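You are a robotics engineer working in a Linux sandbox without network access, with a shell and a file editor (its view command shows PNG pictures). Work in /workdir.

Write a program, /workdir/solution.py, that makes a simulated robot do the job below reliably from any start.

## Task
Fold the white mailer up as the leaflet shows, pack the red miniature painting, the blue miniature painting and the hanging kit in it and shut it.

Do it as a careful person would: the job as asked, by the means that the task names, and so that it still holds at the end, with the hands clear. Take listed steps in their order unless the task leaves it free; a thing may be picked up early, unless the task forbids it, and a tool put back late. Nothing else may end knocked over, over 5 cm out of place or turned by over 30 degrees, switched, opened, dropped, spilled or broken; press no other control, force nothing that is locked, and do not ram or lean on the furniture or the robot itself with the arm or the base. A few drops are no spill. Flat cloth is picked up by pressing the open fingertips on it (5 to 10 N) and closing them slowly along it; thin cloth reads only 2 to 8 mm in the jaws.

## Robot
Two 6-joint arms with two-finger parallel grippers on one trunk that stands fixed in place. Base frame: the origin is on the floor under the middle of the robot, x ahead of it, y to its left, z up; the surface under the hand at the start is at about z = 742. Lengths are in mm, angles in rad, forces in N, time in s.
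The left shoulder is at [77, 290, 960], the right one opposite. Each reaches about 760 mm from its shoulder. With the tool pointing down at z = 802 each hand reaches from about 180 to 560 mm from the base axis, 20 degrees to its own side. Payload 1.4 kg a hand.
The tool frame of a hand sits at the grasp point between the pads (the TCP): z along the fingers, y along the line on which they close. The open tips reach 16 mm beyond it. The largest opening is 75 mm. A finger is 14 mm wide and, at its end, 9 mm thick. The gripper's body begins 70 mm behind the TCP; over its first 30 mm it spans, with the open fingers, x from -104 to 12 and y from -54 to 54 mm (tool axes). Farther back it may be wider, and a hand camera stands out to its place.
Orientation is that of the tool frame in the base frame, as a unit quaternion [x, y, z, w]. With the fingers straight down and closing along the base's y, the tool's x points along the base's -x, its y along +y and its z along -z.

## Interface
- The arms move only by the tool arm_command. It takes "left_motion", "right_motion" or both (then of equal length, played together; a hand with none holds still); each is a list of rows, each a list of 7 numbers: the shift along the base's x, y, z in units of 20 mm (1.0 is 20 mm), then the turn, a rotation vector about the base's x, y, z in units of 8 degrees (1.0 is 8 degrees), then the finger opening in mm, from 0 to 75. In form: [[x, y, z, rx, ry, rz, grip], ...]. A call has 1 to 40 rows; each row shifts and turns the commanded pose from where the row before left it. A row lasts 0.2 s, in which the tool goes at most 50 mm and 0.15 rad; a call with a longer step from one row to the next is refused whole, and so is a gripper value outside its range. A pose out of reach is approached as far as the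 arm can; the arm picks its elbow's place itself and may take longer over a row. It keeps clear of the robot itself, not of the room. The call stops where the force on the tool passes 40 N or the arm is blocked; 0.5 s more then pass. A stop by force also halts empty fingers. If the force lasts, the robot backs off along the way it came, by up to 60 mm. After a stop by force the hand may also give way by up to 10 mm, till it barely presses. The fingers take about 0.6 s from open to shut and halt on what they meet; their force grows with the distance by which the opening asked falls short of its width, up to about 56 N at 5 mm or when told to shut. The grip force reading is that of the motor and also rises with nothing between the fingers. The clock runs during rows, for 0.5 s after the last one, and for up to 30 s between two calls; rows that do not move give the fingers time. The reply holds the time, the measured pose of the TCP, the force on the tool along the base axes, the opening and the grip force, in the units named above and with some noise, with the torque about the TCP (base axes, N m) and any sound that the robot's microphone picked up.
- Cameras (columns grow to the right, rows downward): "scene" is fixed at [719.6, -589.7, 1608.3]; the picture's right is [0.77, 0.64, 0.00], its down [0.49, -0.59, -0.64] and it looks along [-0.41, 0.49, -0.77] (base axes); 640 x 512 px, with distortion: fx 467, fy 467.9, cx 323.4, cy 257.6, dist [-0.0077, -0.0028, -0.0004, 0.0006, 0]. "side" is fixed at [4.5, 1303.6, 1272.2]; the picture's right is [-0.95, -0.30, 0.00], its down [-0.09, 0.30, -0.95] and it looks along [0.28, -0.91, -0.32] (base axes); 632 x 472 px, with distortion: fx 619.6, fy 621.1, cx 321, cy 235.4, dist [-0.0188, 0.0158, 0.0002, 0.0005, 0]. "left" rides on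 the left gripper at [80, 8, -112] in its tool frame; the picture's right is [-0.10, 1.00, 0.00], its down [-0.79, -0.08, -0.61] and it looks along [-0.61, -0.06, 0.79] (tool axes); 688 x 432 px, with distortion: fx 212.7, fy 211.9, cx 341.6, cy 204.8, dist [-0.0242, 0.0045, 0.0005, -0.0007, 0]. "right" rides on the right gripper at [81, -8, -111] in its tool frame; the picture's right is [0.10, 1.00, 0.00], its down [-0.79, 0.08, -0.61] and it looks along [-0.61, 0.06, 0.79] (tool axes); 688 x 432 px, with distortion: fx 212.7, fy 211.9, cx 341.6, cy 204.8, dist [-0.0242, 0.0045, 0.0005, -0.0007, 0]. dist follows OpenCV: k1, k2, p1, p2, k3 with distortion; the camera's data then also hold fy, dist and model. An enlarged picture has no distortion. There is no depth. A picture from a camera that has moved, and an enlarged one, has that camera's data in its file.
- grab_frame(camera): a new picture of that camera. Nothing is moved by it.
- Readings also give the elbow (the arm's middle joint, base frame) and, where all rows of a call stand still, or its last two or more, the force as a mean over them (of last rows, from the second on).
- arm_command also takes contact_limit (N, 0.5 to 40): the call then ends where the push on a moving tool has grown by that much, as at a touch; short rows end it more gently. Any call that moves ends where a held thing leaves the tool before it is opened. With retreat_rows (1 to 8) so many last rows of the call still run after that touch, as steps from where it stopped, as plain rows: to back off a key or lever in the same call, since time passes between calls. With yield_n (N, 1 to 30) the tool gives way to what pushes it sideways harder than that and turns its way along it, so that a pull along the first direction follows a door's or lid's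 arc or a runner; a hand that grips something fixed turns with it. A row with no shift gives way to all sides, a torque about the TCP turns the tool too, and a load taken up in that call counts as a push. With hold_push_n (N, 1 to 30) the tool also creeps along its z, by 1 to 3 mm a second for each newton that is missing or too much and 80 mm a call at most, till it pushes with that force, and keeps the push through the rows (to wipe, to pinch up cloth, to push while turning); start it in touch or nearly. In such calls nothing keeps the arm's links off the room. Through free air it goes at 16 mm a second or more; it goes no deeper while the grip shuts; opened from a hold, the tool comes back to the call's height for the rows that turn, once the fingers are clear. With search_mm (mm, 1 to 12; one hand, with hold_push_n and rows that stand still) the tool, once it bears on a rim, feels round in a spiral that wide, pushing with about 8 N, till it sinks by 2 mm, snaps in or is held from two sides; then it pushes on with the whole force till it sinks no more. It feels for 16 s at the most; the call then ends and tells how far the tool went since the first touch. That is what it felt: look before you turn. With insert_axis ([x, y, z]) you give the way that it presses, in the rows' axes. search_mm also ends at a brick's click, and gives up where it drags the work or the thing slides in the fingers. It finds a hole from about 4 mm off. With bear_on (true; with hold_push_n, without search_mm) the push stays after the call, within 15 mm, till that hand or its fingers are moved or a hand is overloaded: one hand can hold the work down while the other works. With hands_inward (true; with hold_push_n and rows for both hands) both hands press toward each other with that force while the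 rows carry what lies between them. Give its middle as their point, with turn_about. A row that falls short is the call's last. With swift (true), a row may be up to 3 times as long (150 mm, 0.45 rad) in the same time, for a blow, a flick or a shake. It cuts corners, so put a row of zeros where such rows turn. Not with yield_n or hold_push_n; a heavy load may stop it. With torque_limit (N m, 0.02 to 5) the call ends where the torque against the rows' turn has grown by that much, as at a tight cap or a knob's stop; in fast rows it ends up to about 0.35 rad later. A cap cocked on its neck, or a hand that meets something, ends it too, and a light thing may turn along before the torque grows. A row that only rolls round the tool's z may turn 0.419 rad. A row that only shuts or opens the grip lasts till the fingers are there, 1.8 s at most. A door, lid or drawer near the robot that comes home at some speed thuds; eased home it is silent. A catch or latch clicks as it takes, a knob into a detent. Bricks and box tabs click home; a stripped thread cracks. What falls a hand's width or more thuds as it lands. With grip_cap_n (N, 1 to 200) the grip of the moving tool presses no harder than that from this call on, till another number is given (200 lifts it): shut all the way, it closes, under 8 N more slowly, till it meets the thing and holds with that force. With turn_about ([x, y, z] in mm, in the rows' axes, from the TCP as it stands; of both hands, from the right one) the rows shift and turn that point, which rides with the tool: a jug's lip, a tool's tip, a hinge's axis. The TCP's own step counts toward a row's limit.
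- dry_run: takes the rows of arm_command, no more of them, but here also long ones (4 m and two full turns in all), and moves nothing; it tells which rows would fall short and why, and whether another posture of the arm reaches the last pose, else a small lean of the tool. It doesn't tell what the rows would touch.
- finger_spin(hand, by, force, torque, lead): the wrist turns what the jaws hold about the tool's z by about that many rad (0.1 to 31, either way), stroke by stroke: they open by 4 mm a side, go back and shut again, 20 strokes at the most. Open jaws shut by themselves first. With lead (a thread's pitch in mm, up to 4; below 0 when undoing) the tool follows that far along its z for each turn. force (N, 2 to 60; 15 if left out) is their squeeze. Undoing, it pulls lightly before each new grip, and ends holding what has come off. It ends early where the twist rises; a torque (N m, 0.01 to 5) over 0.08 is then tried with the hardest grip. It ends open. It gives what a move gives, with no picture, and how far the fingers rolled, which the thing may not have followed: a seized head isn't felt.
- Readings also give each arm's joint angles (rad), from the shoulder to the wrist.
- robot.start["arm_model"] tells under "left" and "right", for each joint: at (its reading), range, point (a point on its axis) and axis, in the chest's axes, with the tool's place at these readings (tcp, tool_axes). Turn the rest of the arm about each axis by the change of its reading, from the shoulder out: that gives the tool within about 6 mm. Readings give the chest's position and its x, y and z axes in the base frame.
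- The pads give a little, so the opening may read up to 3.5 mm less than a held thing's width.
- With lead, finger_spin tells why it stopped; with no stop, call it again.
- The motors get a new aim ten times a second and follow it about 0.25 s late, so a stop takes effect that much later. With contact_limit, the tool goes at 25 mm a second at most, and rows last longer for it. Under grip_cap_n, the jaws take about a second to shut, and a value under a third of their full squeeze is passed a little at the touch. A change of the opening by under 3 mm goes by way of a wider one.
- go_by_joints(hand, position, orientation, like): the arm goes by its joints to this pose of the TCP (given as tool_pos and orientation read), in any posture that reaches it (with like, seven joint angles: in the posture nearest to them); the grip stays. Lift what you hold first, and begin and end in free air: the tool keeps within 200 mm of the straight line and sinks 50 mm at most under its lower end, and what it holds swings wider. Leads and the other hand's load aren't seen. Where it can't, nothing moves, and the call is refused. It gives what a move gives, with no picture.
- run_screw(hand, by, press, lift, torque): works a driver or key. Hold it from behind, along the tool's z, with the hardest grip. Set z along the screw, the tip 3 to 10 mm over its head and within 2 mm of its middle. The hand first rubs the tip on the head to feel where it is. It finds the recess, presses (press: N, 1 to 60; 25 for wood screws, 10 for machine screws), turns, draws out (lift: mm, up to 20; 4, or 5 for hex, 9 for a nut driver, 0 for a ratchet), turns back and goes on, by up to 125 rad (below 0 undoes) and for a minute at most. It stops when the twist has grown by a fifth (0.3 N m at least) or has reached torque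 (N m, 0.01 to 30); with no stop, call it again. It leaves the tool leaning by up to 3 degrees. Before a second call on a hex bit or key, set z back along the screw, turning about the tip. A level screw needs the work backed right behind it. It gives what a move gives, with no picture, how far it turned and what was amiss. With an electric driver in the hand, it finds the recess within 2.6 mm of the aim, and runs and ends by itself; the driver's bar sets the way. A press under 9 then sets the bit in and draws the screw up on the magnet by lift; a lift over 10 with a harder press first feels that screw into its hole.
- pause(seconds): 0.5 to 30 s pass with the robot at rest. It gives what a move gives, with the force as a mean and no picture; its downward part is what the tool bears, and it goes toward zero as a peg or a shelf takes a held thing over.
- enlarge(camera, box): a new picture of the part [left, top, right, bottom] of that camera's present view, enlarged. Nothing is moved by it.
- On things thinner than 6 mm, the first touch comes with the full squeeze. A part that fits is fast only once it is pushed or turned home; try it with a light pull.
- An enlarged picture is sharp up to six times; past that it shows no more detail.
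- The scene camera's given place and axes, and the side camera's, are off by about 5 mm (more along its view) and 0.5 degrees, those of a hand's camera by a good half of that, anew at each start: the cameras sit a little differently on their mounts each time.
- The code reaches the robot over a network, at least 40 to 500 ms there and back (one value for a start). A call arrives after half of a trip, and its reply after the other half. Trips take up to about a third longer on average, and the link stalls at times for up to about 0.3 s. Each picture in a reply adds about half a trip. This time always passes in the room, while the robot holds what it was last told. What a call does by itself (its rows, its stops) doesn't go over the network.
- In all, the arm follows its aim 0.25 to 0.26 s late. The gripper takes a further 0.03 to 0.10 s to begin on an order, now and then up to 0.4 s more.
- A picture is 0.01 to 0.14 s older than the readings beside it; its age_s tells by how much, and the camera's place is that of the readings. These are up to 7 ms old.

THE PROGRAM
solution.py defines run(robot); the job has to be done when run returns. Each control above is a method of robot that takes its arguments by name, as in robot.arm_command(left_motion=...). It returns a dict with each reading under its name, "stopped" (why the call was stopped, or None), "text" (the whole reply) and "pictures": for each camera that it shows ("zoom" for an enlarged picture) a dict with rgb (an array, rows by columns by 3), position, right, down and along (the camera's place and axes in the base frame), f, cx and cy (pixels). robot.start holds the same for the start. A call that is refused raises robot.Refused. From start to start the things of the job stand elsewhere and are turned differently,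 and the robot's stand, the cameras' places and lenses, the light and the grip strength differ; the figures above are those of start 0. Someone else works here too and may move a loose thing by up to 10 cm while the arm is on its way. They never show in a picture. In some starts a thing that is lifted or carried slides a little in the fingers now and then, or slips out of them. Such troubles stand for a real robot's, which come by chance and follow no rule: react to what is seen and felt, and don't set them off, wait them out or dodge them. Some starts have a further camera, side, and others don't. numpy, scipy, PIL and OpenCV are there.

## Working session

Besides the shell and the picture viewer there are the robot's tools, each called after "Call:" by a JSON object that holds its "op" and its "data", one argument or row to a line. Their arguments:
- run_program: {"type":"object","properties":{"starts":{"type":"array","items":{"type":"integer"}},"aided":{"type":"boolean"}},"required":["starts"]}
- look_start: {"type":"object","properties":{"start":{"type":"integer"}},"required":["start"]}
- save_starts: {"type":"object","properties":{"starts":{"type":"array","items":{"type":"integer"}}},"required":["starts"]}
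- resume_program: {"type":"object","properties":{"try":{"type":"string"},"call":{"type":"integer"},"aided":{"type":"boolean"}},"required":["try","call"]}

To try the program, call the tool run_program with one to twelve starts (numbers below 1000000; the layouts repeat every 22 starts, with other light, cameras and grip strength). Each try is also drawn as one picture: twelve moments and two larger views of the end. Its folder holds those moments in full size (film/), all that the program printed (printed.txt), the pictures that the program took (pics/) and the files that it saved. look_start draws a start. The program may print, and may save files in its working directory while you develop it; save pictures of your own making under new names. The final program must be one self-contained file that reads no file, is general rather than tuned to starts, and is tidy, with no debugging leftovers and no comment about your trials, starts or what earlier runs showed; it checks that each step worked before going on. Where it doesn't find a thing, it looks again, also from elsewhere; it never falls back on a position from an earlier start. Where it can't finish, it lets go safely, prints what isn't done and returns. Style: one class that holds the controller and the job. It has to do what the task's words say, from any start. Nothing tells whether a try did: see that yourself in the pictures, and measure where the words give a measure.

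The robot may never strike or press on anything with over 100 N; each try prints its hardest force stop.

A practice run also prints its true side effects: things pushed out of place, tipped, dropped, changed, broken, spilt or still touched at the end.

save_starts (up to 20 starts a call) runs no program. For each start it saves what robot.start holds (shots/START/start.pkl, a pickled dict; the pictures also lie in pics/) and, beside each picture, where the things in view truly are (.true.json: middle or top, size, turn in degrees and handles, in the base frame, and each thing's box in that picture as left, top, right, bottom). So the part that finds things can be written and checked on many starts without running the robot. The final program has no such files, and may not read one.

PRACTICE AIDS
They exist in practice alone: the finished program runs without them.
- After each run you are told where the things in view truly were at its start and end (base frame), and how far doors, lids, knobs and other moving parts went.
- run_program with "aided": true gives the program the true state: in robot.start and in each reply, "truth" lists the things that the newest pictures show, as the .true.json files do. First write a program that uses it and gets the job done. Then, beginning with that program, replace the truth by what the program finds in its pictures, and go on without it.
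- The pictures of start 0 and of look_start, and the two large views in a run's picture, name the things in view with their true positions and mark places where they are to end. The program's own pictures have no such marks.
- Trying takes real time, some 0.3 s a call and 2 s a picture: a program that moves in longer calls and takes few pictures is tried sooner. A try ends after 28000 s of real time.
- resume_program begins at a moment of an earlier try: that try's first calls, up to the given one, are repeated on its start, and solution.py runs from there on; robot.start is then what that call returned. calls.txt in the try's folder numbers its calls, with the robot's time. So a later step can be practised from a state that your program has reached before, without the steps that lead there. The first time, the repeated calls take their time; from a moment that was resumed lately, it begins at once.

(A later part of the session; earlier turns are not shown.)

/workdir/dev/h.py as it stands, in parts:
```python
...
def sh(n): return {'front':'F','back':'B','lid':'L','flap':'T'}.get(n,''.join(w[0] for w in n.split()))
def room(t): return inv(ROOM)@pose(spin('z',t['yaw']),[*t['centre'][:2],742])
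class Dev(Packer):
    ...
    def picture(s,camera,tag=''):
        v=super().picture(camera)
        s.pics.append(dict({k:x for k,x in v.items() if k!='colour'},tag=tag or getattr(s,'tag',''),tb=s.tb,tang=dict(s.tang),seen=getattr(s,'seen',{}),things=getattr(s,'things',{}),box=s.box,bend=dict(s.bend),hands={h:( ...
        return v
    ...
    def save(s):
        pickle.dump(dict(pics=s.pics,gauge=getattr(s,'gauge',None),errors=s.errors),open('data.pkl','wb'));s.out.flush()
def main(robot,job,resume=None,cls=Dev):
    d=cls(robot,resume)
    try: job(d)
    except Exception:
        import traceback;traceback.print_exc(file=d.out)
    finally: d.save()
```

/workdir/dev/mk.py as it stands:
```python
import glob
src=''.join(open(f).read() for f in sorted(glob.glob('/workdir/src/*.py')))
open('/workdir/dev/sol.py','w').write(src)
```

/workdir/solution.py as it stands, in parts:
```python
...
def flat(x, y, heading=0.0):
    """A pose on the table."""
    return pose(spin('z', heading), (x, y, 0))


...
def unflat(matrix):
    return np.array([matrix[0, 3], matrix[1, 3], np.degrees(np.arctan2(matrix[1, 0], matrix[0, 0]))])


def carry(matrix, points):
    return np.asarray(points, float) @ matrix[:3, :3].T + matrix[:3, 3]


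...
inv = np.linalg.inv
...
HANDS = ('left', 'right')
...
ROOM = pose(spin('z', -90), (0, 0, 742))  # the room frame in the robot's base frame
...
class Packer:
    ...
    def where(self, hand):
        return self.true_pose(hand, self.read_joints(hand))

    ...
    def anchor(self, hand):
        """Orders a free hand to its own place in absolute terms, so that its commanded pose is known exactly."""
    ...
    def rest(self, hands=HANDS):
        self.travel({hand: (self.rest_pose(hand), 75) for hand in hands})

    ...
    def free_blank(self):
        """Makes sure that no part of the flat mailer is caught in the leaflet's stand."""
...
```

```bash
cd /workdir; cat src/b_ctl.py
```

```text
class Failure(Exception):
    """A step cannot be done."""


class Packer:
    """The controller of both arms, their eyes, and the job."""

    def __init__(self, robot):
        self.robot = robot
        self.reading = {key: value for key, value in robot.start.items() if key != 'pictures'}
        self.chain = {hand: self.read_chain(robot.start, hand) for hand in HANDS}
        self.errors = {hand: np.zeros(24) for hand in HANDS}
        self.command = {hand: self.read_pose(hand) for hand in HANDS}
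        self.grip = {hand: min(75.0, self.reading[f'{hand}_width']) for hand in HANDS}
        self.droop = {hand: np.zeros(6) for hand in HANDS}
        self.adrift = set()  # hands whose call ended early, so that their commanded pose is known only roughly
        self.tint = {camera: np.ones(3, np.float32) for camera in (*HANDS, 'scene')}  # gains against colour casts
        self.brink = None  # the y of the table's near edge
        self.box = None  # the mailer's pose
        self.bend = dict.fromkeys(PANELS, 0.0)  # the angle of each panel's crease
        self.chart, self.rim_panel, self.rim_point, self.rim_direction = self.survey()
        self.goods = {}  # the poses of the goods that lie on the table
        self.load = None  # the hand that holds one of them, its name, and the grasp
        self.clicks = 0

    # ------------------------------------------------------------ kinematics

    @staticmethod
    def read_chain(start, hand):
        model = start['arm_model'][hand]
        chest = inv(ROOM) @ pose(np.eye(3), start['chest position'])
        axes = np.array(model['axis'], float)[JOINTS] @ chest[:3, :3].T
        tool = pose(Rotation.from_matrix(np.array(model['tool_axes']).T).as_matrix(), model['tcp'])
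        return {'at': np.array(model['at'])[JOINTS], 'range': np.array(model['range'])[JOINTS],
                'points': carry(chest, np.array(model['point'])[JOINTS]),
                'axes': axes / norm(axes, axis=1)[:, None], 'tool': chest @ tool}

    def forward(self, hand, joints):
        """The tool's pose, the joints' axes and a point on each, as the motors have them."""
        chain, link, axes, points = self.chain[hand], np.eye(4), [], []
        for axis, point, angle in zip(chain['axes'], chain['points'], joints - chain['at']):
            axes.append(link[:3, :3] @ axis)
            points.append(carry(link, point))
            turn = rot(axis * angle)
            link = link @ pose(turn, point - turn @ point)
        return link @ chain['tool'], np.array(axes), np.array(points)

    def inverse(self, hand, goal, joints=None):
        """Joint angles for a pose, and the miss that is left."""
        limits = self.chain[hand]['range']
        joints = np.array([0.5, 0.5, 1.4, 1.0, 1.55, 0.5]) if joints is None else joints.copy()
        for _ in range(60):
            tool, axes, points = self.forward(hand, joints)
            miss = np.r_[goal[:3, 3] - tool[:3, 3], 200 * unrot(goal[:3, :3] @ tool[:3, :3].T)]
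            if norm(miss) < 0.05:
                break
            jacobian = np.vstack([np.cross(axes, tool[:3, 3] - points).T, 200 * axes.T])
            step = np.linalg.solve(jacobian.T @ jacobian + 25 * np.eye(6), jacobian.T @ miss)
            before = joints
            joints = np.clip(joints + step * min(1, 0.4 / np.abs(step).max()), limits[:, 0] + .06, limits[:, 1] - .06)
            if np.abs(joints - before).max() < 1e-4:
                break
        return joints, norm(miss)

    def true_pose(self, hand, joints, errors=None):
        """The tool's pose with the joints' offsets, their sag and the shoulder's misplacement."""
        errors = self.errors[hand] if errors is None else errors
        tool, axes, points = self.forward(hand, joints)
        order = np.arange(6)[:, None]
        levers = (carry(tool, (-44, 0, -110)) - points + (order < 3) * (points[3] - points)
                  + (order < 2) * 1.3 * (points[2] - points))
        load = (axes * np.cross(levers, (0, 0, -1))).sum(1) / 100
        turn, middle = rot(np.radians(errors[12:15])), np.array([0, 400, 0])
        shoulder = pose(turn, middle - turn @ middle + errors[15:18])
        return shoulder @ self.forward(hand, joints + np.radians(errors[:6] + errors[6:12] * load))[0]

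    def read_pose(self, hand):
        turn = Rotation.from_quat(self.reading[f'{hand}_orientation']).as_matrix()
        return inv(ROOM) @ pose(turn, self.reading[f'{hand}_tool_pos'])

    def read_joints(self, hand):
        return self.inverse(hand, self.read_pose(hand), np.array(self.reading[f'{hand}_joint angles'])[JOINTS])[0]

    def where(self, hand):
        return self.true_pose(hand, self.read_joints(hand))

    def motor_joints(self, hand, goal):
        """The readings at which the tool truly is at the goal, or as near as it gets, and the miss."""
        joints, asked = None, goal
        for _ in range(3):
            joints, miss = self.inverse(hand, asked, joints)
            asked = goal @ inv(self.true_pose(hand, joints)) @ self.forward(hand, joints)[0]
        return joints, miss

    def wind_up(self, hand, joints, push, across, behind):
        """How far beyond their angles the soft joints must be sent for a fingertip to push with a force."""
        tool, axes, points = self.forward(hand, joints)
        return np.cross(axes, carry(tool, (0, -SIGN[hand] * across, TIP - behind)) - points) @ push / 1000 / SPRINGS

    def order_pose(self, hand, joints):
        limits = self.chain[hand]['range']
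        return self.forward(hand, np.clip(joints, limits[:, 0] + .06, limits[:, 1] - .06))[0]

    def wound(self, hand, stop):
        """The pose that a hand is sent to for a stop."""
        joints = self.inverse(hand, stop.pose)[0]
        return self.order_pose(hand, joints + self.wind_up(hand, joints, stop.push, stop.across, stop.behind))

    @staticmethod
    def aim(hand, place, lean=0.0, pitch=0.0, roll=0.0, across=0.0, back=0.0):
        """A tool pose, written for the right hand and mirrored for the left.

        The fingertips point inward by lean and ahead by pitch; roll turns the camera outward. The point that
        comes to the place lies level with the tips, `across` from the middle of the jaws (outward at roll 0)
        and `back` toward the camera.
        """
        turn = spin('y', lean) @ spin('x', pitch) @ spin('z', roll) @ DOWN
        goal = pose(turn, np.array(place, float) - turn @ (back, -across, TIP))
        return goal if hand == 'right' else np.diag([-1., 1, 1, 1]) @ goal @ np.diag([1., -1, 1, 1])

    @staticmethod
    def finger_points(opening, spacing=9):
        points = []
        for z in np.arange(TIP, -67, -spacing):
            slope = np.interp(-z, (-16, 15, 37, 49), (-6, -35, -59, -98))
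            thick = np.interp(-z, (-16, 55), (PAD, 21))
            points += [(x, side * (opening / 2 + depth), z) for side in (-1, 1) for depth in (0, thick)
                       for x in np.linspace(slope, 6, int((6 - slope) / spacing) + 2)]
        return np.array(points)

    def hull(self, hand, goal, opening):
        """The arm at a pose as parts made of balls (middles, radius); None if it is out of reach."""
        joints, miss = self.inverse(hand, goal)
        if miss > 1:
            return None
        _, axes, points = self.forward(hand, joints)

        def block(low, high):
            return carry(goal, list(itertools.product(*(np.linspace(a, b, int((b - a) / 15) + 2)
                                                        for a, b in zip(low, high)))))

        return {'fingers': (carry(goal, self.finger_points(opening)), 0),
                'body': (block((-101, -51, -97), (9, 51, -73)), 4),
                'camera': (block((76, -17, -134), (100, 17, -110)), 4),
                'bracket': (carry(goal, np.linspace((-20, 0, -150), (80, 0, -135), 8)), 10),
                'motor': (carry(goal, np.linspace((-44, 0, -110), (-44, 0, -200), 7)), 32),
                'wrist': (np.r_[np.linspace(points[4] - 20 * axes[4], points[4], 3),
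                                np.linspace(points[3] - 20 * axes[3], points[3] + 20 * axes[3], 4)], 35),
                'forearm': (np.linspace(points[2], points[3], 12), 30)}

    @staticmethod
    def gap(one, other):
        """The distance between two hulls."""
        return min(cdist(a, b).min() - r - s for a, r in one.values() for b, s in other.values())

    @staticmethod
    def trunk_gap(hull):
        low, high = np.array([-400, -110, 98]), np.array([400, 145, 131])
        return min(norm(np.maximum(0, np.maximum(low - points, points - high)), axis=1).min() - radius
                   for part, (points, radius) in hull.items() if part != 'forearm')

    def margin(self, hand, goal, opening=0):
        """How much room an arm has at a pose: to the trunk, to the table and to its joints' ends."""
        hull = self.hull(hand, goal, opening)
        if hull is None:
            return -99.0
        joints, (low, high) = self.inverse(hand, goal)[0], self.chain[hand]['range'].T
        return min(self.trunk_gap(hull) - 18, 3 * np.degrees(np.minimum(joints - low, high - joints).min() - .06),
                   *(points[:, 2].min() - radius for part, (points, radius) in hull.items() if part != 'fingers'))

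    # ------------------------------------------------------------ motion

    def call(self, control, **arguments):
        reply = getattr(self.robot, control)(**arguments)
        self.reading.update({key: value for key, value in reply.items() if key != 'pictures'})
        self.clicks += reply['text'].count('click')
        self.note('reply', control, reply)
        return reply

    def rows(self, hand, stops, step, turn):
        """The rows that lead through the stops, each with the number of its stop."""
        rows, here, grip = [], self.command[hand], self.grip[hand]
        for number, (goal, opening) in enumerate(stops):
            grip = grip if opening is None else opening
            shift = ROOM[:3, :3] @ (goal[:3, 3] - here[:3, 3])
            twist = ROOM[:3, :3] @ unrot(goal[:3, :3] @ here[:3, :3].T)
            count = int(max(1, np.ceil(norm(shift) / step), np.ceil(norm(twist) / turn)))
            row = [*(shift / count / 20).tolist(), *(np.degrees(twist) / count / 8).tolist(), float(grip)]
            rows += [(row, number)] * count
            here = goal
        return rows

    def play(self, stops, step=30, turn=0.13, **options):
        """Takes the motors through their stops; False if the call ended early.

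        Card that leaves the jaws ends a call too, and then the hands go on to the stops that are left.
        """
        rows = {hand: self.rows(hand, path, step, turn) for hand, path in stops.items()}
        count = max(map(len, rows.values()))
        rows = {hand: part + [([0.0] * 6 + part[-1][0][6:], part[-1][1])] * (count - len(part))
                for hand, part in rows.items()}
        for first in range(0, count, 40):
            motions = {f'{hand}_motion': [row for row, _ in part[first:first + 40]] for hand, part in rows.items()}
            reply = self.call('arm_command', **motions, **options)
            short = re.search(r'\(row (\d+):[^)]*short by', reply['text'])
            ended = short or re.search(r'row (\d+)', reply['stopped'] or '')
            done = min(count, first + (int(ended[1]) if ended else 40))
            for hand, part in rows.items():
                for row, _ in part[first:done]:
                    twist, shift = np.radians(row[3:6]) * 8 @ ROOM[:3, :3], 20 * np.array(row[:3]) @ ROOM[:3, :3]
                    last = self.command[hand]
                    self.command[hand], self.grip[hand] = pose(rot(twist) @ last[:3, :3], last[:3, 3] + shift), row[6]
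            if reply['stopped']:
                self.command, self.adrift = {hand: self.read_pose(hand) for hand in HANDS}, set(HANDS)
            if short or reply['stopped']:
                self.adrift |= set(stops)
                return 'left the tool' in (reply['stopped'] or '') and self.play(
                    {hand: path[rows[hand][done - 1][1]:] for hand, path in stops.items()}, step, turn, **options)
        return True

    def orders(self, hand, path, frame=np.eye(4)):
        """For each stop: the joint angles that are wanted, those to be sent to get them, and the opening."""
        orders, before = [], self.read_joints(hand)
        for stop in path if isinstance(path, list) else [path]:
            stop = Stop(*stop) if isinstance(stop, tuple) else Stop(stop)
            wanted, miss = self.motor_joints(hand, frame @ stop.pose)
            if miss > 30:
                raise Failure(f'a place is out of reach of the {hand} hand')
            wind_up = self.wind_up(hand, wanted, frame[:3, :3] @ stop.push, stop.across, stop.behind)
            orders.append((wanted, wanted + self.lag(hand, wanted - before) + wind_up, stop.opening))
            before = wanted
        return orders

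    def move(self, paths, frame=np.eye(4), settle=0, **options):
        """Moves hands through true poses, given in the frame. A stop is a pose or a Stop."""
        orders = {hand: self.orders(hand, path, frame) for hand, path in paths.items()}
        arrived = self.play({hand: [(self.order_pose(hand, sent), opening) for _, sent, opening in part]
                             for hand, part in orders.items()}, **options)
        for _ in range(settle):
            late = {}
            for hand, (*_, (wanted, sent, _)) in orders.items():
                if norm((self.forward(hand, wanted)[0] - self.read_pose(hand))[:3, 3]) > 1.2:
                    sent += wanted - self.read_joints(hand)
                    late[hand] = [(self.order_pose(hand, sent), None)]
            arrived = arrived and (not late or self.play(late))
        return arrived

    def way(self, hand, stop, frame=np.eye(4)):
        """Stops on the straight way to a goal, with the wrist turning as its joints allow."""
        stop = Stop(*stop) if isinstance(stop, tuple) else Stop(stop)
        here, goal = self.where(hand), frame @ stop.pose
        start, end = self.read_joints(hand), self.motor_joints(hand, goal)[0]
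        return [Stop(pose(self.true_pose(hand, start + share * (end - start))[:3, :3],
                          here[:3, 3] + share * (goal - here)[:3, 3]), stop.opening)
                for share in np.linspace(0, 1, int(np.abs(end - start).max() / 0.8) + 2)[1:]]

    def travel(self, goals, frame=np.eye(4), **options):
        """Takes free hands straight to their goals."""
        for hand in goals:
            expected = self.order_pose(hand, self.read_joints(hand) + self.droop[hand])
            if hand in self.adrift or norm((expected - self.command[hand])[:3, 3]) > 8:
                self.anchor(hand)
        return self.move({hand: self.way(hand, stop, frame) for hand, stop in goals.items()},
                         step=45, turn=0.14, **options)

    def can_do(self, *turns):
        """Asks the robot whether the hands could take these turns, each a hand and its stops, one after the other."""
        motions = {f'{hand}_motion': [] for hand in HANDS}
        for hand, path in turns:
            try:
                stops = [(self.order_pose(hand, sent), 0) for _, sent, _ in self.orders(hand, path)]
            except Failure:
                return False
            rows = [row for row, _ in self.rows(hand, stops, 1000, 3)]
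            motions[f'{hand}_motion'] += rows
            motions[f'{OTHER[hand]}_motion'] += [[0.0] * 7] * len(rows)
        return 'short' not in self.call('dry_run', **motions)['text']

    def lag(self, hand, travel):
        """By how much the joints, held back by friction and weight, end short of their orders."""
        return self.droop[hand] + FRICTION * np.tanh(travel / 0.004)

    def anchor(self, hand):
        """Orders a free hand to its own place in absolute terms, so that its commanded pose is known exactly."""
        goal = self.order_pose(hand, self.read_joints(hand) + self.droop[hand])
        place = ROOM @ goal
        self.call('go_by_joints', hand=hand, position=place[:3, 3].tolist(),
                  orientation=Rotation.from_matrix(place[:3, :3]).as_quat().tolist(),
                  like=self.reading[f'{hand}_joint angles'])
        self.command[hand] = goal
        self.adrift -= {hand}

    def shift(self, offsets, opening=None, **options):
        """Moves hands by offsets in the room, from where they were last sent."""
        return self.play({hand: [(pose(np.eye(3), offset) @ self.command[hand], opening)]
                          for hand, offset in offsets.items()}, **options)

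    def jaws(self, hand, opening, force=200):
        """Opens or shuts the jaws and tells how wide they then are."""
        self.play({hand: [(self.command[hand], opening)] * 2}, grip_cap_n=force)
        return self.reading[f'{hand}_width']
```

```bash
cd /workdir; python3 -c "
from PIL import Image
ims=[Image.open(f'runs/103_start194/pics/{n}.png') for n in ('008_left','009_right','058_left','059_right')]
W,H=ims[0].size
o=Image.new('RGB',(2*W,2*H))
for i,im in enumerate(ims): o.paste(im,((i%2)*W,(i//2)*H))
o.save('/tmp/a.png')
ims=[Image.open(f'runs/103_start194/film/{n}.png') for n in ('02_20s','03_26s','04_31s','07_63s')]
print(ims[0].size)
W,H=ims[0].size
o=Image.new('RGB',(1400,1000))
for i,im in enumerate(ims): o.paste(im.crop((int(W*.15),int(H*.3),int(W*.65),int(H*.75))).resize((700,500),Image.LANCZOS),((i%2)*700,(i//2)*500))
o.save('/tmp/b.png')
"; cat dev/h.py | head -120; ls dev | tr '\n' ' '
```

```text
(640, 400)
import sys,os,glob,pickle,subprocess
sys.path.insert(0,'/workdir/dev')
from sol import *
np.set_printoptions(precision=1,suppress=True,linewidth=170)
NAMES={'front wall':'front','back wall':'back','lid flap':'flap','tuck flap':'flap','lid':'lid'}
def pname(n):
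    n=n.replace('white mailer','').strip()
    return NAMES.get(n,n.replace('outer wall','outer').replace('inner wall','inner').replace('wall top','top').replace('lid wing','wing'))
def sh(n): return {'front':'F','back':'B','lid':'L','flap':'T'}.get(n,''.join(w[0] for w in n.split()))
def room(t): return inv(ROOM)@pose(spin('z',t['yaw']),[*t['centre'][:2],742])
class Dev(Packer):
    clicks=0
    KEEP=('robot','out','pics','marks')
    def __init__(s,robot,resume=None):
        s.out=open('log.txt','w',buffering=1);sys.stdout=s.out;s.pics=[];s.marks={}
        if resume:
            run,name=resume;f=glob.glob(f'/workdir/runs/{run:03d}_*/marks.pkl' if isinstance(run,int) else f'/workdir/runs/{run}*/marks.pkl')[0]
            s.marks=pickle.load(open(f,'rb'));s.__dict__.update(pickle.loads(s.marks[name]));s.robot=robot
            if not isinstance(s.adrift,set): s.adrift=set(HANDS)
            old=dict(s.reading);s.reading.update({k:v for k,v in robot.start.items() if k!='pictures'})
            print('resumed',name,s.n,[norm(np.subtract(old[h+'_tool_pos'],s.reading[h+'_tool_pos'])).round(1) for h in HANDS])
            s.marks={k:v for k,v in s.marks.items() if pickle.loads(v)['n']<=s.n}
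        else:
            super().__init__(robot);s.cams=list(robot.start['pictures']);s.n=0;s.tb=None;s.tang={}
    def rebase(s,n):
        s.n=n;s.adrift=set(HANDS);s.grip={h:75 for h in HANDS};s.command={h:s.read_pose(h) for h in HANDS};s.look()
    def mark(s,name):
        s.marks[name]=pickle.dumps({k:v for k,v in s.__dict__.items() if k not in s.KEEP});print(f'== {name} call {s.n} t={s.reading["time"]}')
        pickle.dump(s.marks,open('marks.pkl','wb'))
    def call(s,control,**a):
        r=super().call(control,**a);s.n+=1;s.last=r if control!='grab_frame' else None
        extra=[l for l in r.get('text','').split('\n') if any(w in l for w in('sound','short by','hear','click','thud'))]
        if control!='dry_run' and (r.get('stopped') or extra): print('   !!',s.n,r.get('stopped'),extra)
        if r.get('truth'):
            t=r['truth'];s.seen={pname(x['name']):x['now'] for x in t if 'now' in x};s.tang.update(s.seen)
            for x in t:
                if x['name']=='white mailer': s.tb=room(x);s.tilt=x['tilt']
            s.things={x['name']:x for x in t}
        return r
    def picture(s,camera,tag=''):
        v=super().picture(camera)
        s.pics.append(dict({k:x for k,x in v.items() if k!='colour'},tag=tag or getattr(s,'tag',''),tb=s.tb,tang=dict(s.tang),seen=getattr(s,'seen',{}),things=getattr(s,'things',{}),box=s.box,bend=dict(s.bend),hands={h:(s.where(h),s.reading[h+'_width']) for h in HANDS}))
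        return v
    def note(s,*w):
        if w[0]=='reply': return
        if w[0]=='seen':
            f=w[1];s.pics[-1]['exp']=w[2]
            if s.tb is None: return print(f'   seen ev{f.evidence:.0f} s{f.share:.2f}',unflat(f.box).round(),*[f'{sh(k)}:{f.bend[k]:.0f}' for k in {'back':0,**w[2]}])
            e=unflat(inv(getattr(s,'gauge',np.eye(4))@s.tb)@f.box);bad=[f'{sh(k)}{s.tang[k]:.0f}:{f.bend[k]-s.tang[k]:+.0f}' for k in PANELS if k in s.tang and abs(f.bend[k]-s.tang[k])>(2.5 if k=='back' else 8)]
            if bad or max(abs(e))>3 or f.share<.42: print(f'   SEEN L{s.nl} ev{f.evidence:.0f} s{f.share:.2f}',e.round(),*bad)
            return
        if len(w)==1 and isinstance(w[0],str):
            if getattr(s,'REP',1): s.rep(w[0])
            return s.see(w[0],**getattr(s,'K',dict(X=(0,0,60),size=560)))
        if len(w)==2 and isinstance(w[1],str) and w[1] in HANDS: return s.rep(w[0],[w[1]])
        print('  ',*[round(x,2) if isinstance(x,float) else x for x in w])
    def zoom(s,cam='scene',X=(40,0,50),size=400,tag=''):
        if not hasattr(s,'fixed'): s.fixed={}
        if cam not in s.fixed: s.fixed[cam]={k:x for k,x in Packer.picture(s,cam).items() if k not in('colour',)}
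        p=s.fixed[cam];X=carry(s.box,X);u=s.project(p,X);w=size*p['f']/norm(X-p['pose'][:3,3])/2
        H,W=p['rgb'].shape[:2];h=w*H/W;u=np.clip(u,[w,h],[W-w,H-h])
        r=s.call('enlarge',camera=cam,box=[int(b) for b in(u[0]-w,u[1]-h,u[0]+w,u[1]+h)])
        s.pics.append(dict(rgb=list(r['pictures'].values())[0]['rgb'],tag=tag,camera=cam+'z'));s.tr(tag)
    def close_up(s,cam,tag):
        if not hasattr(s,'fixed'): s.fixed={}
        if cam not in s.fixed: s.fixed[cam]={k:x for k,x in Packer.picture(s,cam).items() if k not in('colour',)}
        p=s.fixed[cam];X=carry(s.box,(0,50,40));u=s.project(p,X);w=680*p['f']/norm(X-p['pose'][:3,3])/2
        H,W=p['rgb'].shape[:2];h=w*H/W;u=np.clip(u,[w,h],[W-w,H-h])
        r=s.call('enlarge',camera=cam,box=[int(b) for b in(u[0]-w,u[1]-h,u[0]+w,u[1]+h)])
        v=dict(list(r['pictures'].values())[0],camera=cam)
        v['pose']=inv(ROOM)@pose(Rotation.from_matrix(np.array([v['right'],v['down'],v['along']]).T).as_matrix(),v['position'])
        s.pics.append(dict(v,tag=tag,tb=s.tb,tang=dict(s.tang),seen=getattr(s,'seen',{}),things=getattr(s,'things',{}),box=s.box,bend=dict(s.bend)))
    def tr(s,tag=''):
        if s.tb is None: return
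        print(f'    #{len(s.pics)-1} {tag}',*[f'{sh(k)}={v:.0f}'+('' if k in s.seen else '?') for k,v in s.tang.items() if abs(v)>=1],'| dM',unflat(inv(s.box)@getattr(s,'gauge',np.eye(4))@s.tb),f'tilt{s.tilt}' if s.tilt else '')
    def see(s,tag='',cam='side',**k):
        if cam=='side' and 'side' not in getattr(s,'cams',['side']): cam='scene'
        if getattr(s,'BLIND',0) and tag!='look': return s.tr(tag)
        old=dict(s.tang)
        if cam in('side','scene'):
            s.zoom(cam,tag=tag,**k);ch={sh(k):(old[k],v) for k,v in s.tang.items() if abs(v-old.get(k,v))>4}
            if ch: print('STALE',ch)
        else: s.picture(cam,tag);s.tr(tag)
    def rep(s,tag='',hands=HANDS):
        o=[]
        for h in hands:
            P=inv(s.box)@s.where(h);R=(ROOM@s.box)[:3,:3].T
            o.append(f"{h[0]}:{carry(P,(0,0,16))} l{np.degrees(np.arctan2(-SIGN[h]*P[0,2],-P[2,2])):.0f} p{np.degrees(np.arcsin(P[1,2])):.0f} F{R@np.array(s.reading[h+'_ft_force'])} w{s.reading[h+'_width']}")
        print(f"[{s.reading['time']:.0f}] {tag}",*o)
    def sync(s):
        if s.tb is not None: s.gauge=s.box@inv(s.tb)

    def look(s,expected,hands=HANDS):
        s.nl=getattr(s,'nl',0)+1;s.tag=f'L{s.nl} look';s.exp=dict(expected)
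        try: super().look(expected,hands)
        finally: s.tag=''
        if s.tb is not None: s.tr('look')

    def save(s):
        pickle.dump(dict(pics=s.pics,gauge=getattr(s,'gauge',None),errors=s.errors),open('data.pkl','wb'));s.out.flush()
def main(robot,job,resume=None,cls=Dev):
    d=cls(robot,resume)
    try: job(d)
    except Exception:
        import traceback;traceback.print_exc(file=d.out)
    finally: d.save()
__pycache__ cal33.pkl cal37.pkl card.py col.py dp.py dry.pkl dry.py e1.py e2.py e3.py e4.py e5.py e6.py e7.py ed.py ev.py ev2.py final.py geo.py h.py lg.py lib.py lidlog.py mk.py ns.py off.py outl.py pl.py rect.py rig.py sm.py sol.py t1.py t10.py t11.py t12.py t13.py t14.py t15.py t16.py t17.py t18.py t19.py t2.py t20.py t21.py t22.py t23.py t24.py t25.py t26.py t27.py t28.py t29.py t3.py t30.py t31.py t32.py t33.py t34.py t35.py t36.py t37.py t38.py t39.py t4.py t40.py t41.py t42.py t43.py t44.py t5.py t6.py t7.py t8.py t9.py tb.py te.py unused.py view.py vis.py wrapper.py x101.py x93.py x96.py x98.py x99.py 
```

View /tmp/a.png

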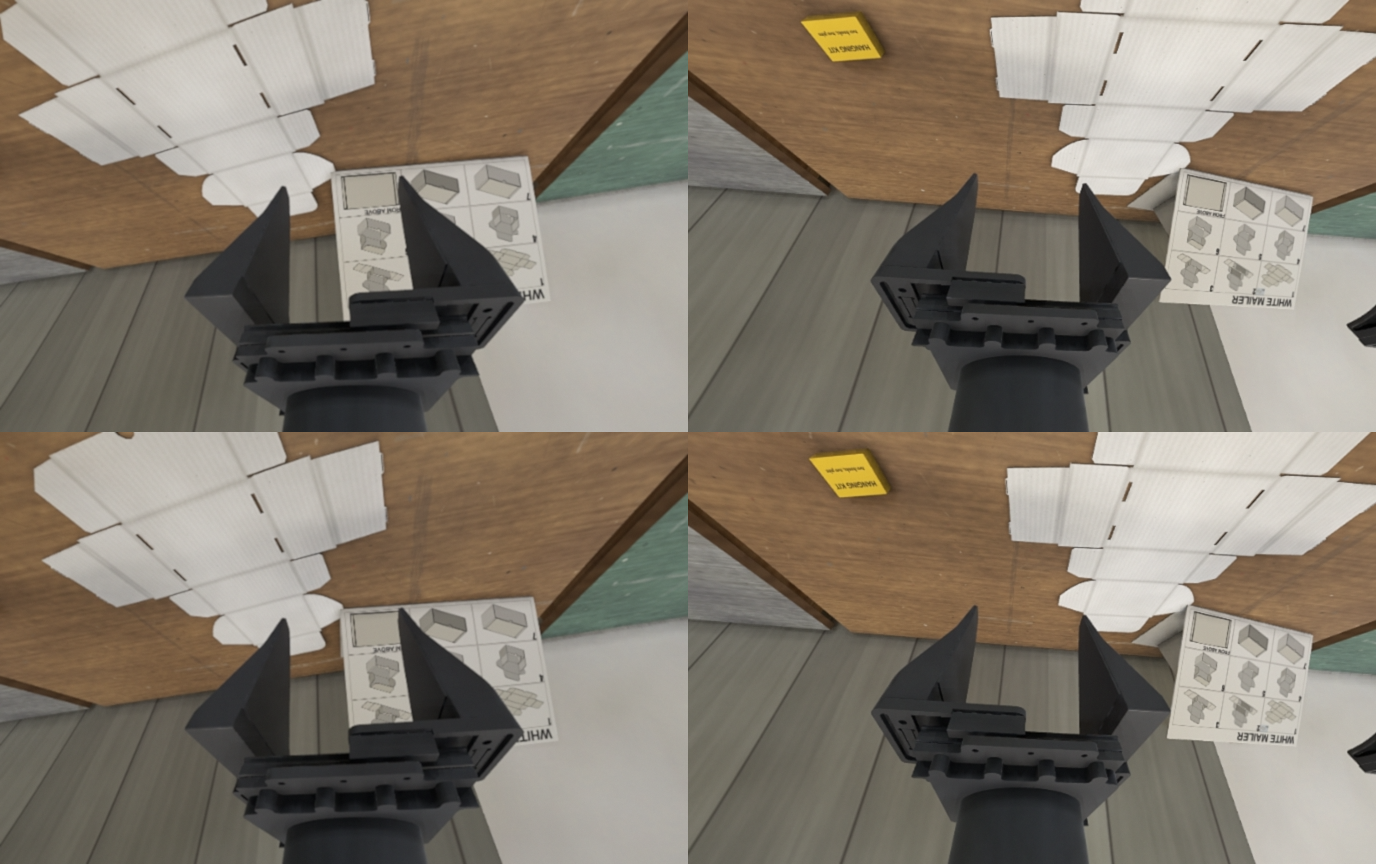

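View /tmp/b.png

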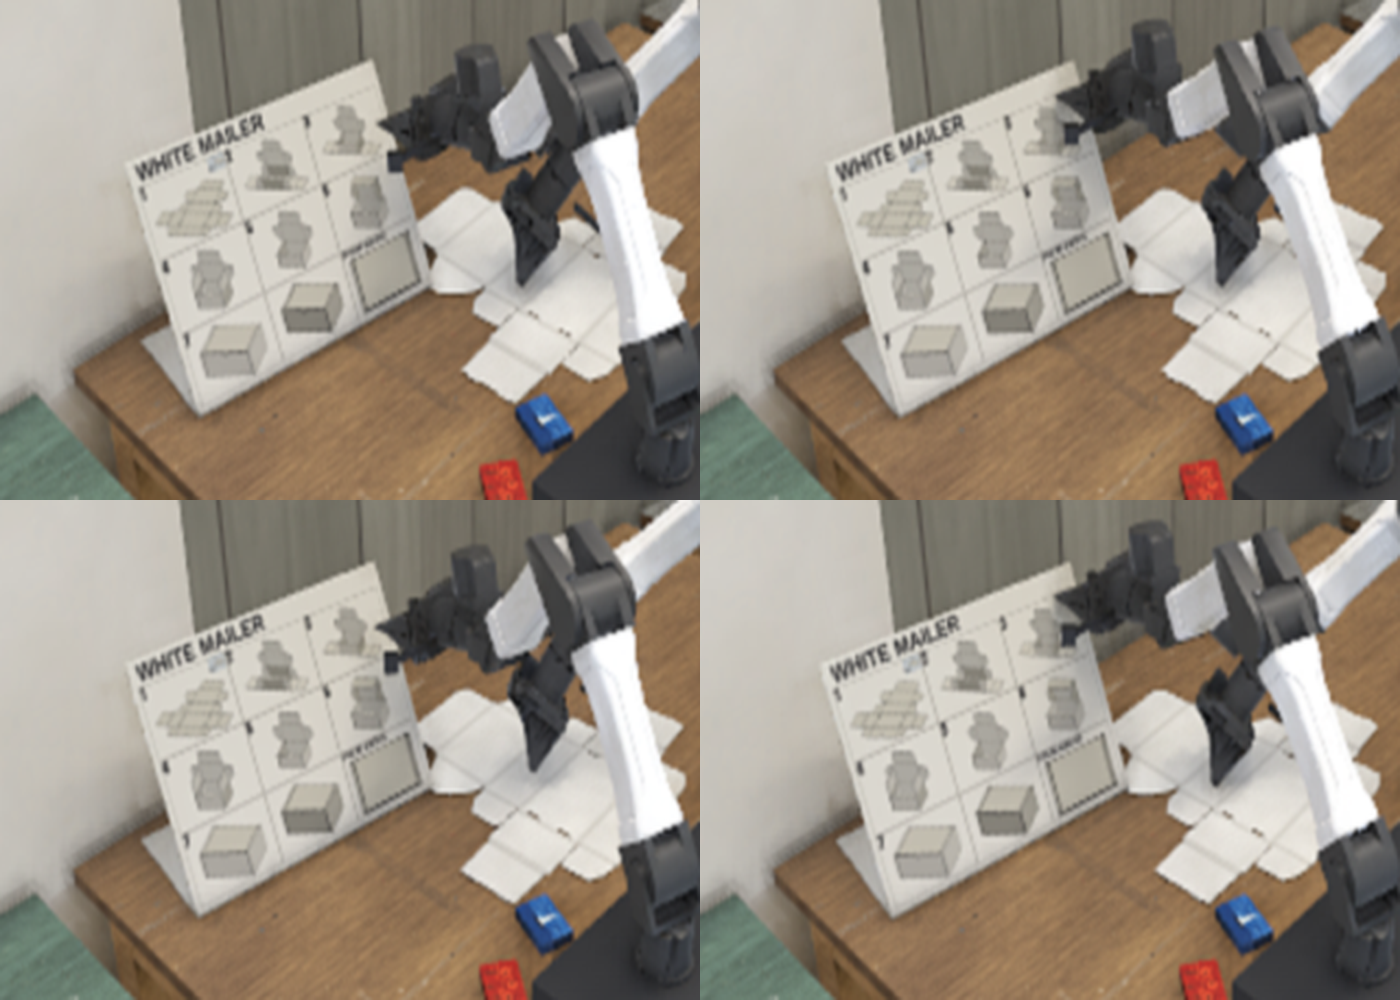

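```bash
cd /workdir; cp solution.py dev/solution_notes_103.py; cat > dev/x104.py <<'EOF'
import sys; sys.path.insert(0,'/workdir/dev')
from h import *
class D(Dev):
    REP=0
    def tr(s,tag=''):
        L=s.things.get('leaflet')
        if L: P=room(L)@flat(0,-96.5)
        F={h[0]:(ROOM[:3,:3].T@np.array(s.reading[h+'_ft_force'])).round(0) for h in HANDS}
        print(f'  [{s.reading["time"]:.0f}]',tag,'box',unflat(s.tb),*(('leaf',unflat(P),'tilt',L.get('tilt'),L['centre'][2],'corner',carry(inv(s.tb)@P,(210,0,0))[:2]) if L else ()),{sh(k):v for k,v in s.tang.items() if abs(v)>1.5},F,[carry(s.where(h),(0,0,16)).round() for h in HANDS])
    def note(s,*w):
        if len(w)==1 and isinstance(w[0],str) and w[0].startswith('rocked'):
            s.picture('scene'); return s.tr(w[0])
        super().note(*w)
def run(robot): main(robot,job,cls=D)
def job(d):
    d.BLIND=1
    for h in HANDS: d.anchor(h)
    d.free_blank(); d.rest(); d.picture('scene'); d.tr('end')
EOF
(cd dev; python3 mk.py); cp dev/x104.py solution.py
```

```text
(no output)
```

Call:
{"op": "run_program", "data": {
  "starts": [194,150],
  "aided": true
}}

```text
start 194: the program ran to its end; ended at 90 s after 61 calls; force stops 0; side effects: none; picture: runs/104_start194/film.png
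truly, at the start (base frame, mm): white mailer middle [414.0, 9.0, 743.0], turned -85.0 degrees; red miniature painting middle [258.0, 377.0, 750.0], turned 145.0 degrees; white mailer inside top [418.0, 10.0, 745.0], turned -85.0 degrees; blue miniature painting middle [290.0, 258.0, 750.0], turned 162.0 degrees; hanging kit middle [423.0, -422.0, 750.0], turned -80.0 degrees; white mailer left front ear middle [313.0, 116.0, 744.0], turned to 0.3 degrees (shut 90.0, open 0.0); white mailer right front ear middle [333.0, -113.0, 744.0], turned to 0.3 degrees (shut 90.0, open 0.0); white mailer left wall top middle [399.0, 179.0, 744.0], turned to -0.0 degrees (shut 90.0, open 0.0); white mailer left outer wall middle [403.0, 139.0, 744.0], turned to 0.1 degrees (shut 90.0, open 0.0); white mailer left inner wall middle [396.0, 218.0, 744.0], turned to 0.1 degrees (shut 90.0, open 0.0); white mailer front wall middle [321.0, 1.0, 744.0], turned to 0.1 degrees (shut 90.0, open 0.0); white mailer right outer wall middle [425.0, -120.0, 744.0], turned to 0.0 degrees (shut 90.0, open 0.0); white mailer right wall top middle [429.0, -160.0, 744.0], turned to 0.1 degrees (shut 90.0, open 0.0); white mailer right inner wall middle [432.0, -199.0, 744.0], turned to 0.2 degrees (shut 90.0, open 0.0); white mailer left back ear middle [495.0, 132.0, 744.0], turned to 0.4 degrees (shut 90.0, open 0.0); white mailer right back ear middle [515.0, -97.0, 744.0], turned to 0.4 degrees (shut 90.0, open 0.0)
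truly, at the end (base frame, mm): white mailer middle [428.0, 23.0, 743.0], turned -85.0 degrees; red miniature painting middle [258.0, 377.0, 750.0], turned 145.0 degrees; white mailer inside top [432.0, 24.0, 745.0], turned -85.0 degrees; blue miniature painting middle [290.0, 258.0, 750.0], turned 162.0 degrees; hanging kit middle [423.0, -422.0, 750.0], turned -80.0 degrees; white mailer left wall top middle [414.0, 193.0, 744.0], turned to -0.0 degrees (shut 90.0, open 0.0); white mailer left inner wall middle [411.0, 232.0, 744.0], turned to 0.1 degrees (shut 90.0, open 0.0); white mailer left outer wall middle [418.0, 153.0, 744.0], turned to 0.0 degrees (shut 90.0, open 0.0); white mailer left front ear middle [328.0, 131.0, 744.0], turned to 0.3 degrees (shut 90.0, open 0.0); white mailer right inner wall middle [445.0, -185.0, 744.0], turned to 0.2 degrees (shut 90.0, open 0.0); white mailer right wall top middle [442.0, -146.0, 744.0], turned to 0.1 degrees (shut 90.0, open 0.0); white mailer right outer wall middle [438.0, -106.0, 744.0], turned to 0.0 degrees (shut 90.0, open 0.0); white mailer left back ear middle [510.0, 146.0, 744.0], turned to 0.5 degrees (shut 90.0, open 0.0); white mailer right front ear middle [346.0, -99.0, 744.0], turned to 0.3 degrees (shut 90.0, open 0.0); white mailer front wall middle [336.0, 16.0, 744.0], turned to 0.1 degrees (shut 90.0, open 0.0); white mailer right back ear middle [529.0, -84.0, 744.0], turned to 0.4 degrees (shut 90.0, open 0.0)
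truly, parts that move: white mailer left front ear turns from 90 (shut) to 0 (open) degrees: 0.3 at the start, 0.3 to 0.3 on the way, 0.3 at the end; white mailer right front ear turns from 90 (shut) to 0 (open) degrees: 0.3 at the start, 0.3 to 0.3 on the way, 0.3 at the end; white mailer left wall top turns from 90 (shut) to 0 (open) degrees: -0 at the start, -0 to -0 on the way, -0 at the end; white mailer left outer wall turns from 90 (shut) to 0 (open) degrees: 0.1 at the start, 0 to 0.1 on the way, 0 at the end; white mailer left inner wall turns from 90 (shut) to 0 (open) degrees: 0.1 at the start, 0.1 to 0.1 on the way, 0.1 at the end; white mailer front wall turns from 90 (shut) to 0 (open) degrees: 0.1 at the start, 0.1 to 0.1 on the way, 0.1 at the end; white mailer right outer wall turns from 90 (shut) to 0 (open) degrees: 0 at the start, 0 to 0 on the way, 0 at the end; white mailer right wall top turns from 90 (shut) to 0 (open) degrees: 0.1 at the start, 0.1 to 0.1 on the way, 0.1 at the end

start 150: the program ran to its end; ended at 46 s after 37 calls; force stops 0; side effects: none; picture: runs/104_start150/film.png
truly, at the start (base frame, mm): white mailer middle [413.0, 8.0, 744.0], turned -85.0 degrees; red miniature painting middle [258.0, 377.0, 750.0], turned 145.0 degrees; white mailer inside top [417.0, 9.0, 745.0], turned -85.0 degrees; blue miniature painting middle [290.0, 258.0, 750.0], turned 162.0 degrees; hanging kit middle [423.0, -422.0, 750.0], turned -80.0 degrees; white mailer left inner wall middle [394.0, 216.0, 744.0], turned to 0.0 degrees (shut 90.0, open 0.0); white mailer left wall top middle [398.0, 177.0, 744.0], turned to -0.0 degrees (shut 90.0, open 0.0); white mailer left outer wall middle [401.0, 138.0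, 744.0], turned to 0.1 degrees (shut 90.0, open 0.0); white mailer left front ear middle [312.0, 115.0, 744.0], turned to 0.3 degrees (shut 90.0, open 0.0); white mailer left back ear middle [494.0, 131.0, 744.0], turned to 0.4 degrees (shut 90.0, open 0.0); white mailer right front ear middle [332.0, -115.0, 744.0], turned to 0.3 degrees (shut 90.0, open 0.0); white mailer front wall middle [321.0, 0.0, 744.0], turned to 0.1 degrees (shut 90.0, open 0.0); white mailer right outer wall middle [425.0, -121.0, 744.0], turned to 0.0 degrees (shut 90.0, open 0.0); white mailer left lid wing middle [586.0, 133.0, 747.0], turned to -0.9 degrees (shut 90.0, open 0.0); white mailer back wall middle [506.0, 17.0, 743.0], turned to 0.0 degrees (shut 90.0, open 0.0); white mailer right wall top middle [428.0, -161.0, 744.0], turned to 0.0 degrees (shut 90.0, open 0.0)
truly, at the end (base frame, mm): white mailer middle [415.0, 16.0, 744.0], turned -89.0 degrees; red miniature painting middle [258.0, 377.0, 750.0], turned 145.0 degrees; white mailer inside top [419.0, 16.0, 745.0], turned -89.0 degrees; blue miniature painting middle [290.0, 258.0, 750.0], turned 162.0 degrees; hanging kit middle [423.0, -422.0, 750.0], turned -80.0 degrees; white mailer left inner wall middle [411.0, 225.0, 744.0], turned to -0.1 degrees (shut 90.0, open 0.0); white mailer left wall top middle [411.0, 186.0, 744.0], turned to -0.1 degrees (shut 90.0, open 0.0); white mailer right inner wall middle [418.0, -193.0, 744.0], turned to 0.0 degrees (shut 90.0, open 0.0); white mailer left outer wall middle [412.0, 146.0, 744.0], turned to 0.3 degrees (shut 90.0, open 0.0); white mailer right wall top middle [418.0, -154.0, 744.0], turned to -0.0 degrees (shut 90.0, open 0.0); white mailer left front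 ear middle [321.0, 129.0, 744.0], turned to 0.3 degrees (shut 90.0, open 0.0); white mailer right outer wall middle [417.0, -114.0, 744.0], turned to 0.0 degrees (shut 90.0, open 0.0); white mailer right front ear middle [325.0, -101.0, 744.0], turned to 0.3 degrees (shut 90.0, open 0.0); white mailer left back ear middle [504.0, 133.0, 744.0], turned to 1.2 degrees (shut 90.0, open 0.0); white mailer right back ear middle [508.0, -97.0, 744.0], turned to 0.6 degrees (shut 90.0, open 0.0); white mailer front wall middle [322.0, 14.0, 744.0], turned to 0.0 degrees (shut 90.0, open 0.0)
truly, parts that move: white mailer left inner wall turns from 90 (shut) to 0 (open) degrees: 0 at the start, -0.1 to 0 on the way, -0.1 at the end; white mailer left wall top turns from 90 (shut) to 0 (open) degrees: -0 at the start, -0.1 to -0 on the way, -0.1 at the end; white mailer left outer wall turns from 90 (shut) to 0 (open) degrees: 0.1 at the start, 0 to 0.5 on the way, 0.3 at the end; white mailer left front ear turns from 90 (shut) to 0 (open) degrees: 0.3 at the start, 0.3 to 0.3 on the way, 0.3 at the end; white mailer left back ear turns from 90 (shut) to 0 (open) degrees: 0.4 at the start, 0.4 to 1.3 on the way, 1.2 at the end; white mailer right front ear turns from 90 (shut) to 0 (open) degrees: 0.3 at the start, 0.3 to 0.3 on the way, 0.3 at the end; white mailer front wall turns from 90 (shut) to 0 (open) degrees: 0.1 at the start, -0.1 to 0.1 on the way, 0 at the end; white mailer right outer wall turns from 90 (shut) to 0 (open) degrees: 0 at the start, 0 to 0.1 on the way, 0 at the end
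```

```bash
cd /workdir; cat runs/104_start194/log.txt runs/104_start150/log.txt | cut -c1-260
```

```text
   calibrated 2 [0.2 0.3] [-10.3 412.    6.9]
   leaflet (array([-377.6,  613.8,   -4.6]), array([-134.7,  202.7,    0. ])) 3
  [22] rocked 0 box [-15. 420.   5.] {'L': 3.8} {'l': array([ 1.,  4., -1.]), 'r': array([ 4., -4., 17.])} [array([-202.,  706.,  212.]), array([-85., 506.,  31.])]
  [24] rocked 1 box [-15. 420.   5.] {'L': 3.7} {'l': array([ -3., -10.,  -0.]), 'r': array([ 4., -2., 17.])} [array([-199.,  711.,  218.]), array([-85., 505.,  31.])]
  [26] rocked 2 box [-15. 420.   5.] {'L': 3.6} {'l': array([-1., -8., -1.]), 'r': array([ 5., -3., 18.])} [array([-200.,  716.,  220.]), array([-85., 504.,  30.])]
  [28] rocked 3.5 box [-15. 420.   5.] {'L': 3.5} {'l': array([-1., -3., -0.]), 'r': array([ 3., -1., 18.])} [array([-199.,  722.,  221.]), array([-85., 504.,  30.])]
  [30] rocked 5 box [-15. 420.   5.] {'L': 3.4} {'l': array([-1., -5.,  1.]), 'r': array([ 3.,  0., 17.])} [array([-201.,  727.,  223.]), array([-85., 505.,  31.])]
   !! 23 stopped in row 1 (right hand): the arm was blocked (hand on something outside); the commanded pose is now the measured one []
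  [32] rocked 6 box [-16. 422.   5.] {'L': 3.5} {'l': array([ 0.,  2., -0.]), 'r': array([-0.,  0., -2.])} [array([-200.,  729.,  225.]), array([-91., 511.,  39.])]
   calibrated 2 [0.2 0.3] [-17.5 418.7   6.6]
   leaflet (array([-383.9,  618.7,   -5.8]), array([-135.9,  195.6,    0. ])) 4
  [63] rocked 0 box [-22. 427.   5.] {'L': 3.1} {'l': array([-2., -7., -0.]), 'r': array([ 3., -2., 18.])} [array([-204.,  709.,  212.]), array([-93., 510.,  33.])]
  [65] rocked 1 box [-22. 427.   5.] {'L': 3.0} {'l': array([ 0.,  1., -1.]), 'r': array([ 3., -0., 19.])} [array([-203.,  713.,  220.]), array([-93., 510.,  32.])]
  [66] rocked 2 box [-22. 427.   5.] {'L': 3.0} {'l': array([-0., -4.,  1.]), 'r': array([ 3., -1., 17.])} [array([-202.,  717.,  221.]), array([-93., 510.,  32.])]
  [68] rocked 3.5 box [-22. 427.   5.] {'L': 2.9} {'l': array([-1., -4., -0.]), 'r': array([ 6., -6., 19.])} [array([-202.,  724.,  222.]), array([-94., 509.,  32.])]
  [70] rocked 5 box [-22. 427.   5.] {'L': 2.9} {'l': array([-1., -3., -0.]), 'r': array([ 4., -2., 18.])} [array([-201.,  731.,  227.]), array([-94., 509.,  32.])]
  [72] rocked 6 box [-23. 428.   5.] {'L': 4.2} {'l': array([ -2., -10.,   2.]), 'r': array([ 4., -1., 19.])} [array([-200.,  732.,  227.]), array([-94., 509.,  32.])]
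   calibrated 2 [0.2 0.3] [-25.5 425.3   6.5]
   leaflet (array([-391. ,  622.3,   -6.4]), array([-136.1,  190.4,    0. ])) 6
Traceback (most recent call last):
  File "/workdir/dev/h.py", line 103, in main
    try: job(d)
         ~~~^^^
  File "solution.py", line 18, in job
    d.free_blank(); d.rest(); d.picture('scene'); d.tr('end')
    ~~~~~~~~~~~~^^
  File "/workdir/dev/sol.py", line 898, in free_blank
    raise Failure("the mailer is stuck in the leaflet's stand")
sol.Failure: the mailer is stuck in the leaflet's stand
   calibrated 2 [0.3 0.6] [ -5.4 406.5   6.7]
   leaflet (array([-372.3,  609.6,   -4.8]), array([-135. ,  202.7,    0. ])) 3
  [20] rocked 0 box [-11. 415.   5.] {'L': 3.9} {'l': array([-2., -6.,  0.]), 'r': array([ 3., -2., 17.])} [array([-195.,  703.,  215.]), array([-79., 489.,  17.])]
  [21] rocked 1 box [-11. 415.   5.] {'L': 3.8} {'l': array([-1., -5.,  0.]), 'r': array([ 1.,  0., 16.])} [array([-194.,  709.,  223.]), array([-79., 489.,  17.])]
  [23] rocked 2 box [-11. 415.   5.] {'L': 3.7} {'l': array([-2., -4.,  0.]), 'r': array([ 5., -6., 17.])} [array([-193.,  712.,  223.]), array([-79., 488.,  16.])]
  [24] rocked 3.5 box [-11. 415.   5.] {'L': 4.2} {'l': array([ 1., -2.,  3.]), 'r': array([ 2., -1., 16.])} [array([-194.,  720.,  225.]), array([-79., 488.,  16.])]
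  [25] rocked 5 box [-12. 415.   4.] {'L': 4.1} {'l': array([-0., -2.,  2.]), 'r': array([ 0., -1., 15.])} [array([-192.,  726.,  231.]), array([-80., 488.,  16.])]
  [26] rocked 6 box [-16. 415.   1.] {'lw': 2.3} {'l': array([-1., -4.,  1.]), 'r': array([ 3., -0., 14.])} [array([-192.,  729.,  234.]), array([-80., 490.,  16.])]
   calibrated 2 [0.2 0.3] [-13.5 407.6   2.7]
   leaflet (array([-376.3,  620.1,   -7.1]), array([-145.5,  193.5,    0. ])) 0
  [45] end box [-16. 415.   1.] {'lw': 2.2} {'l': array([-0., -1., -1.]), 'r': array([ 0., -1.,  0.])} [array([-267.,  364.,  195.]), array([267., 362., 193.])]
```

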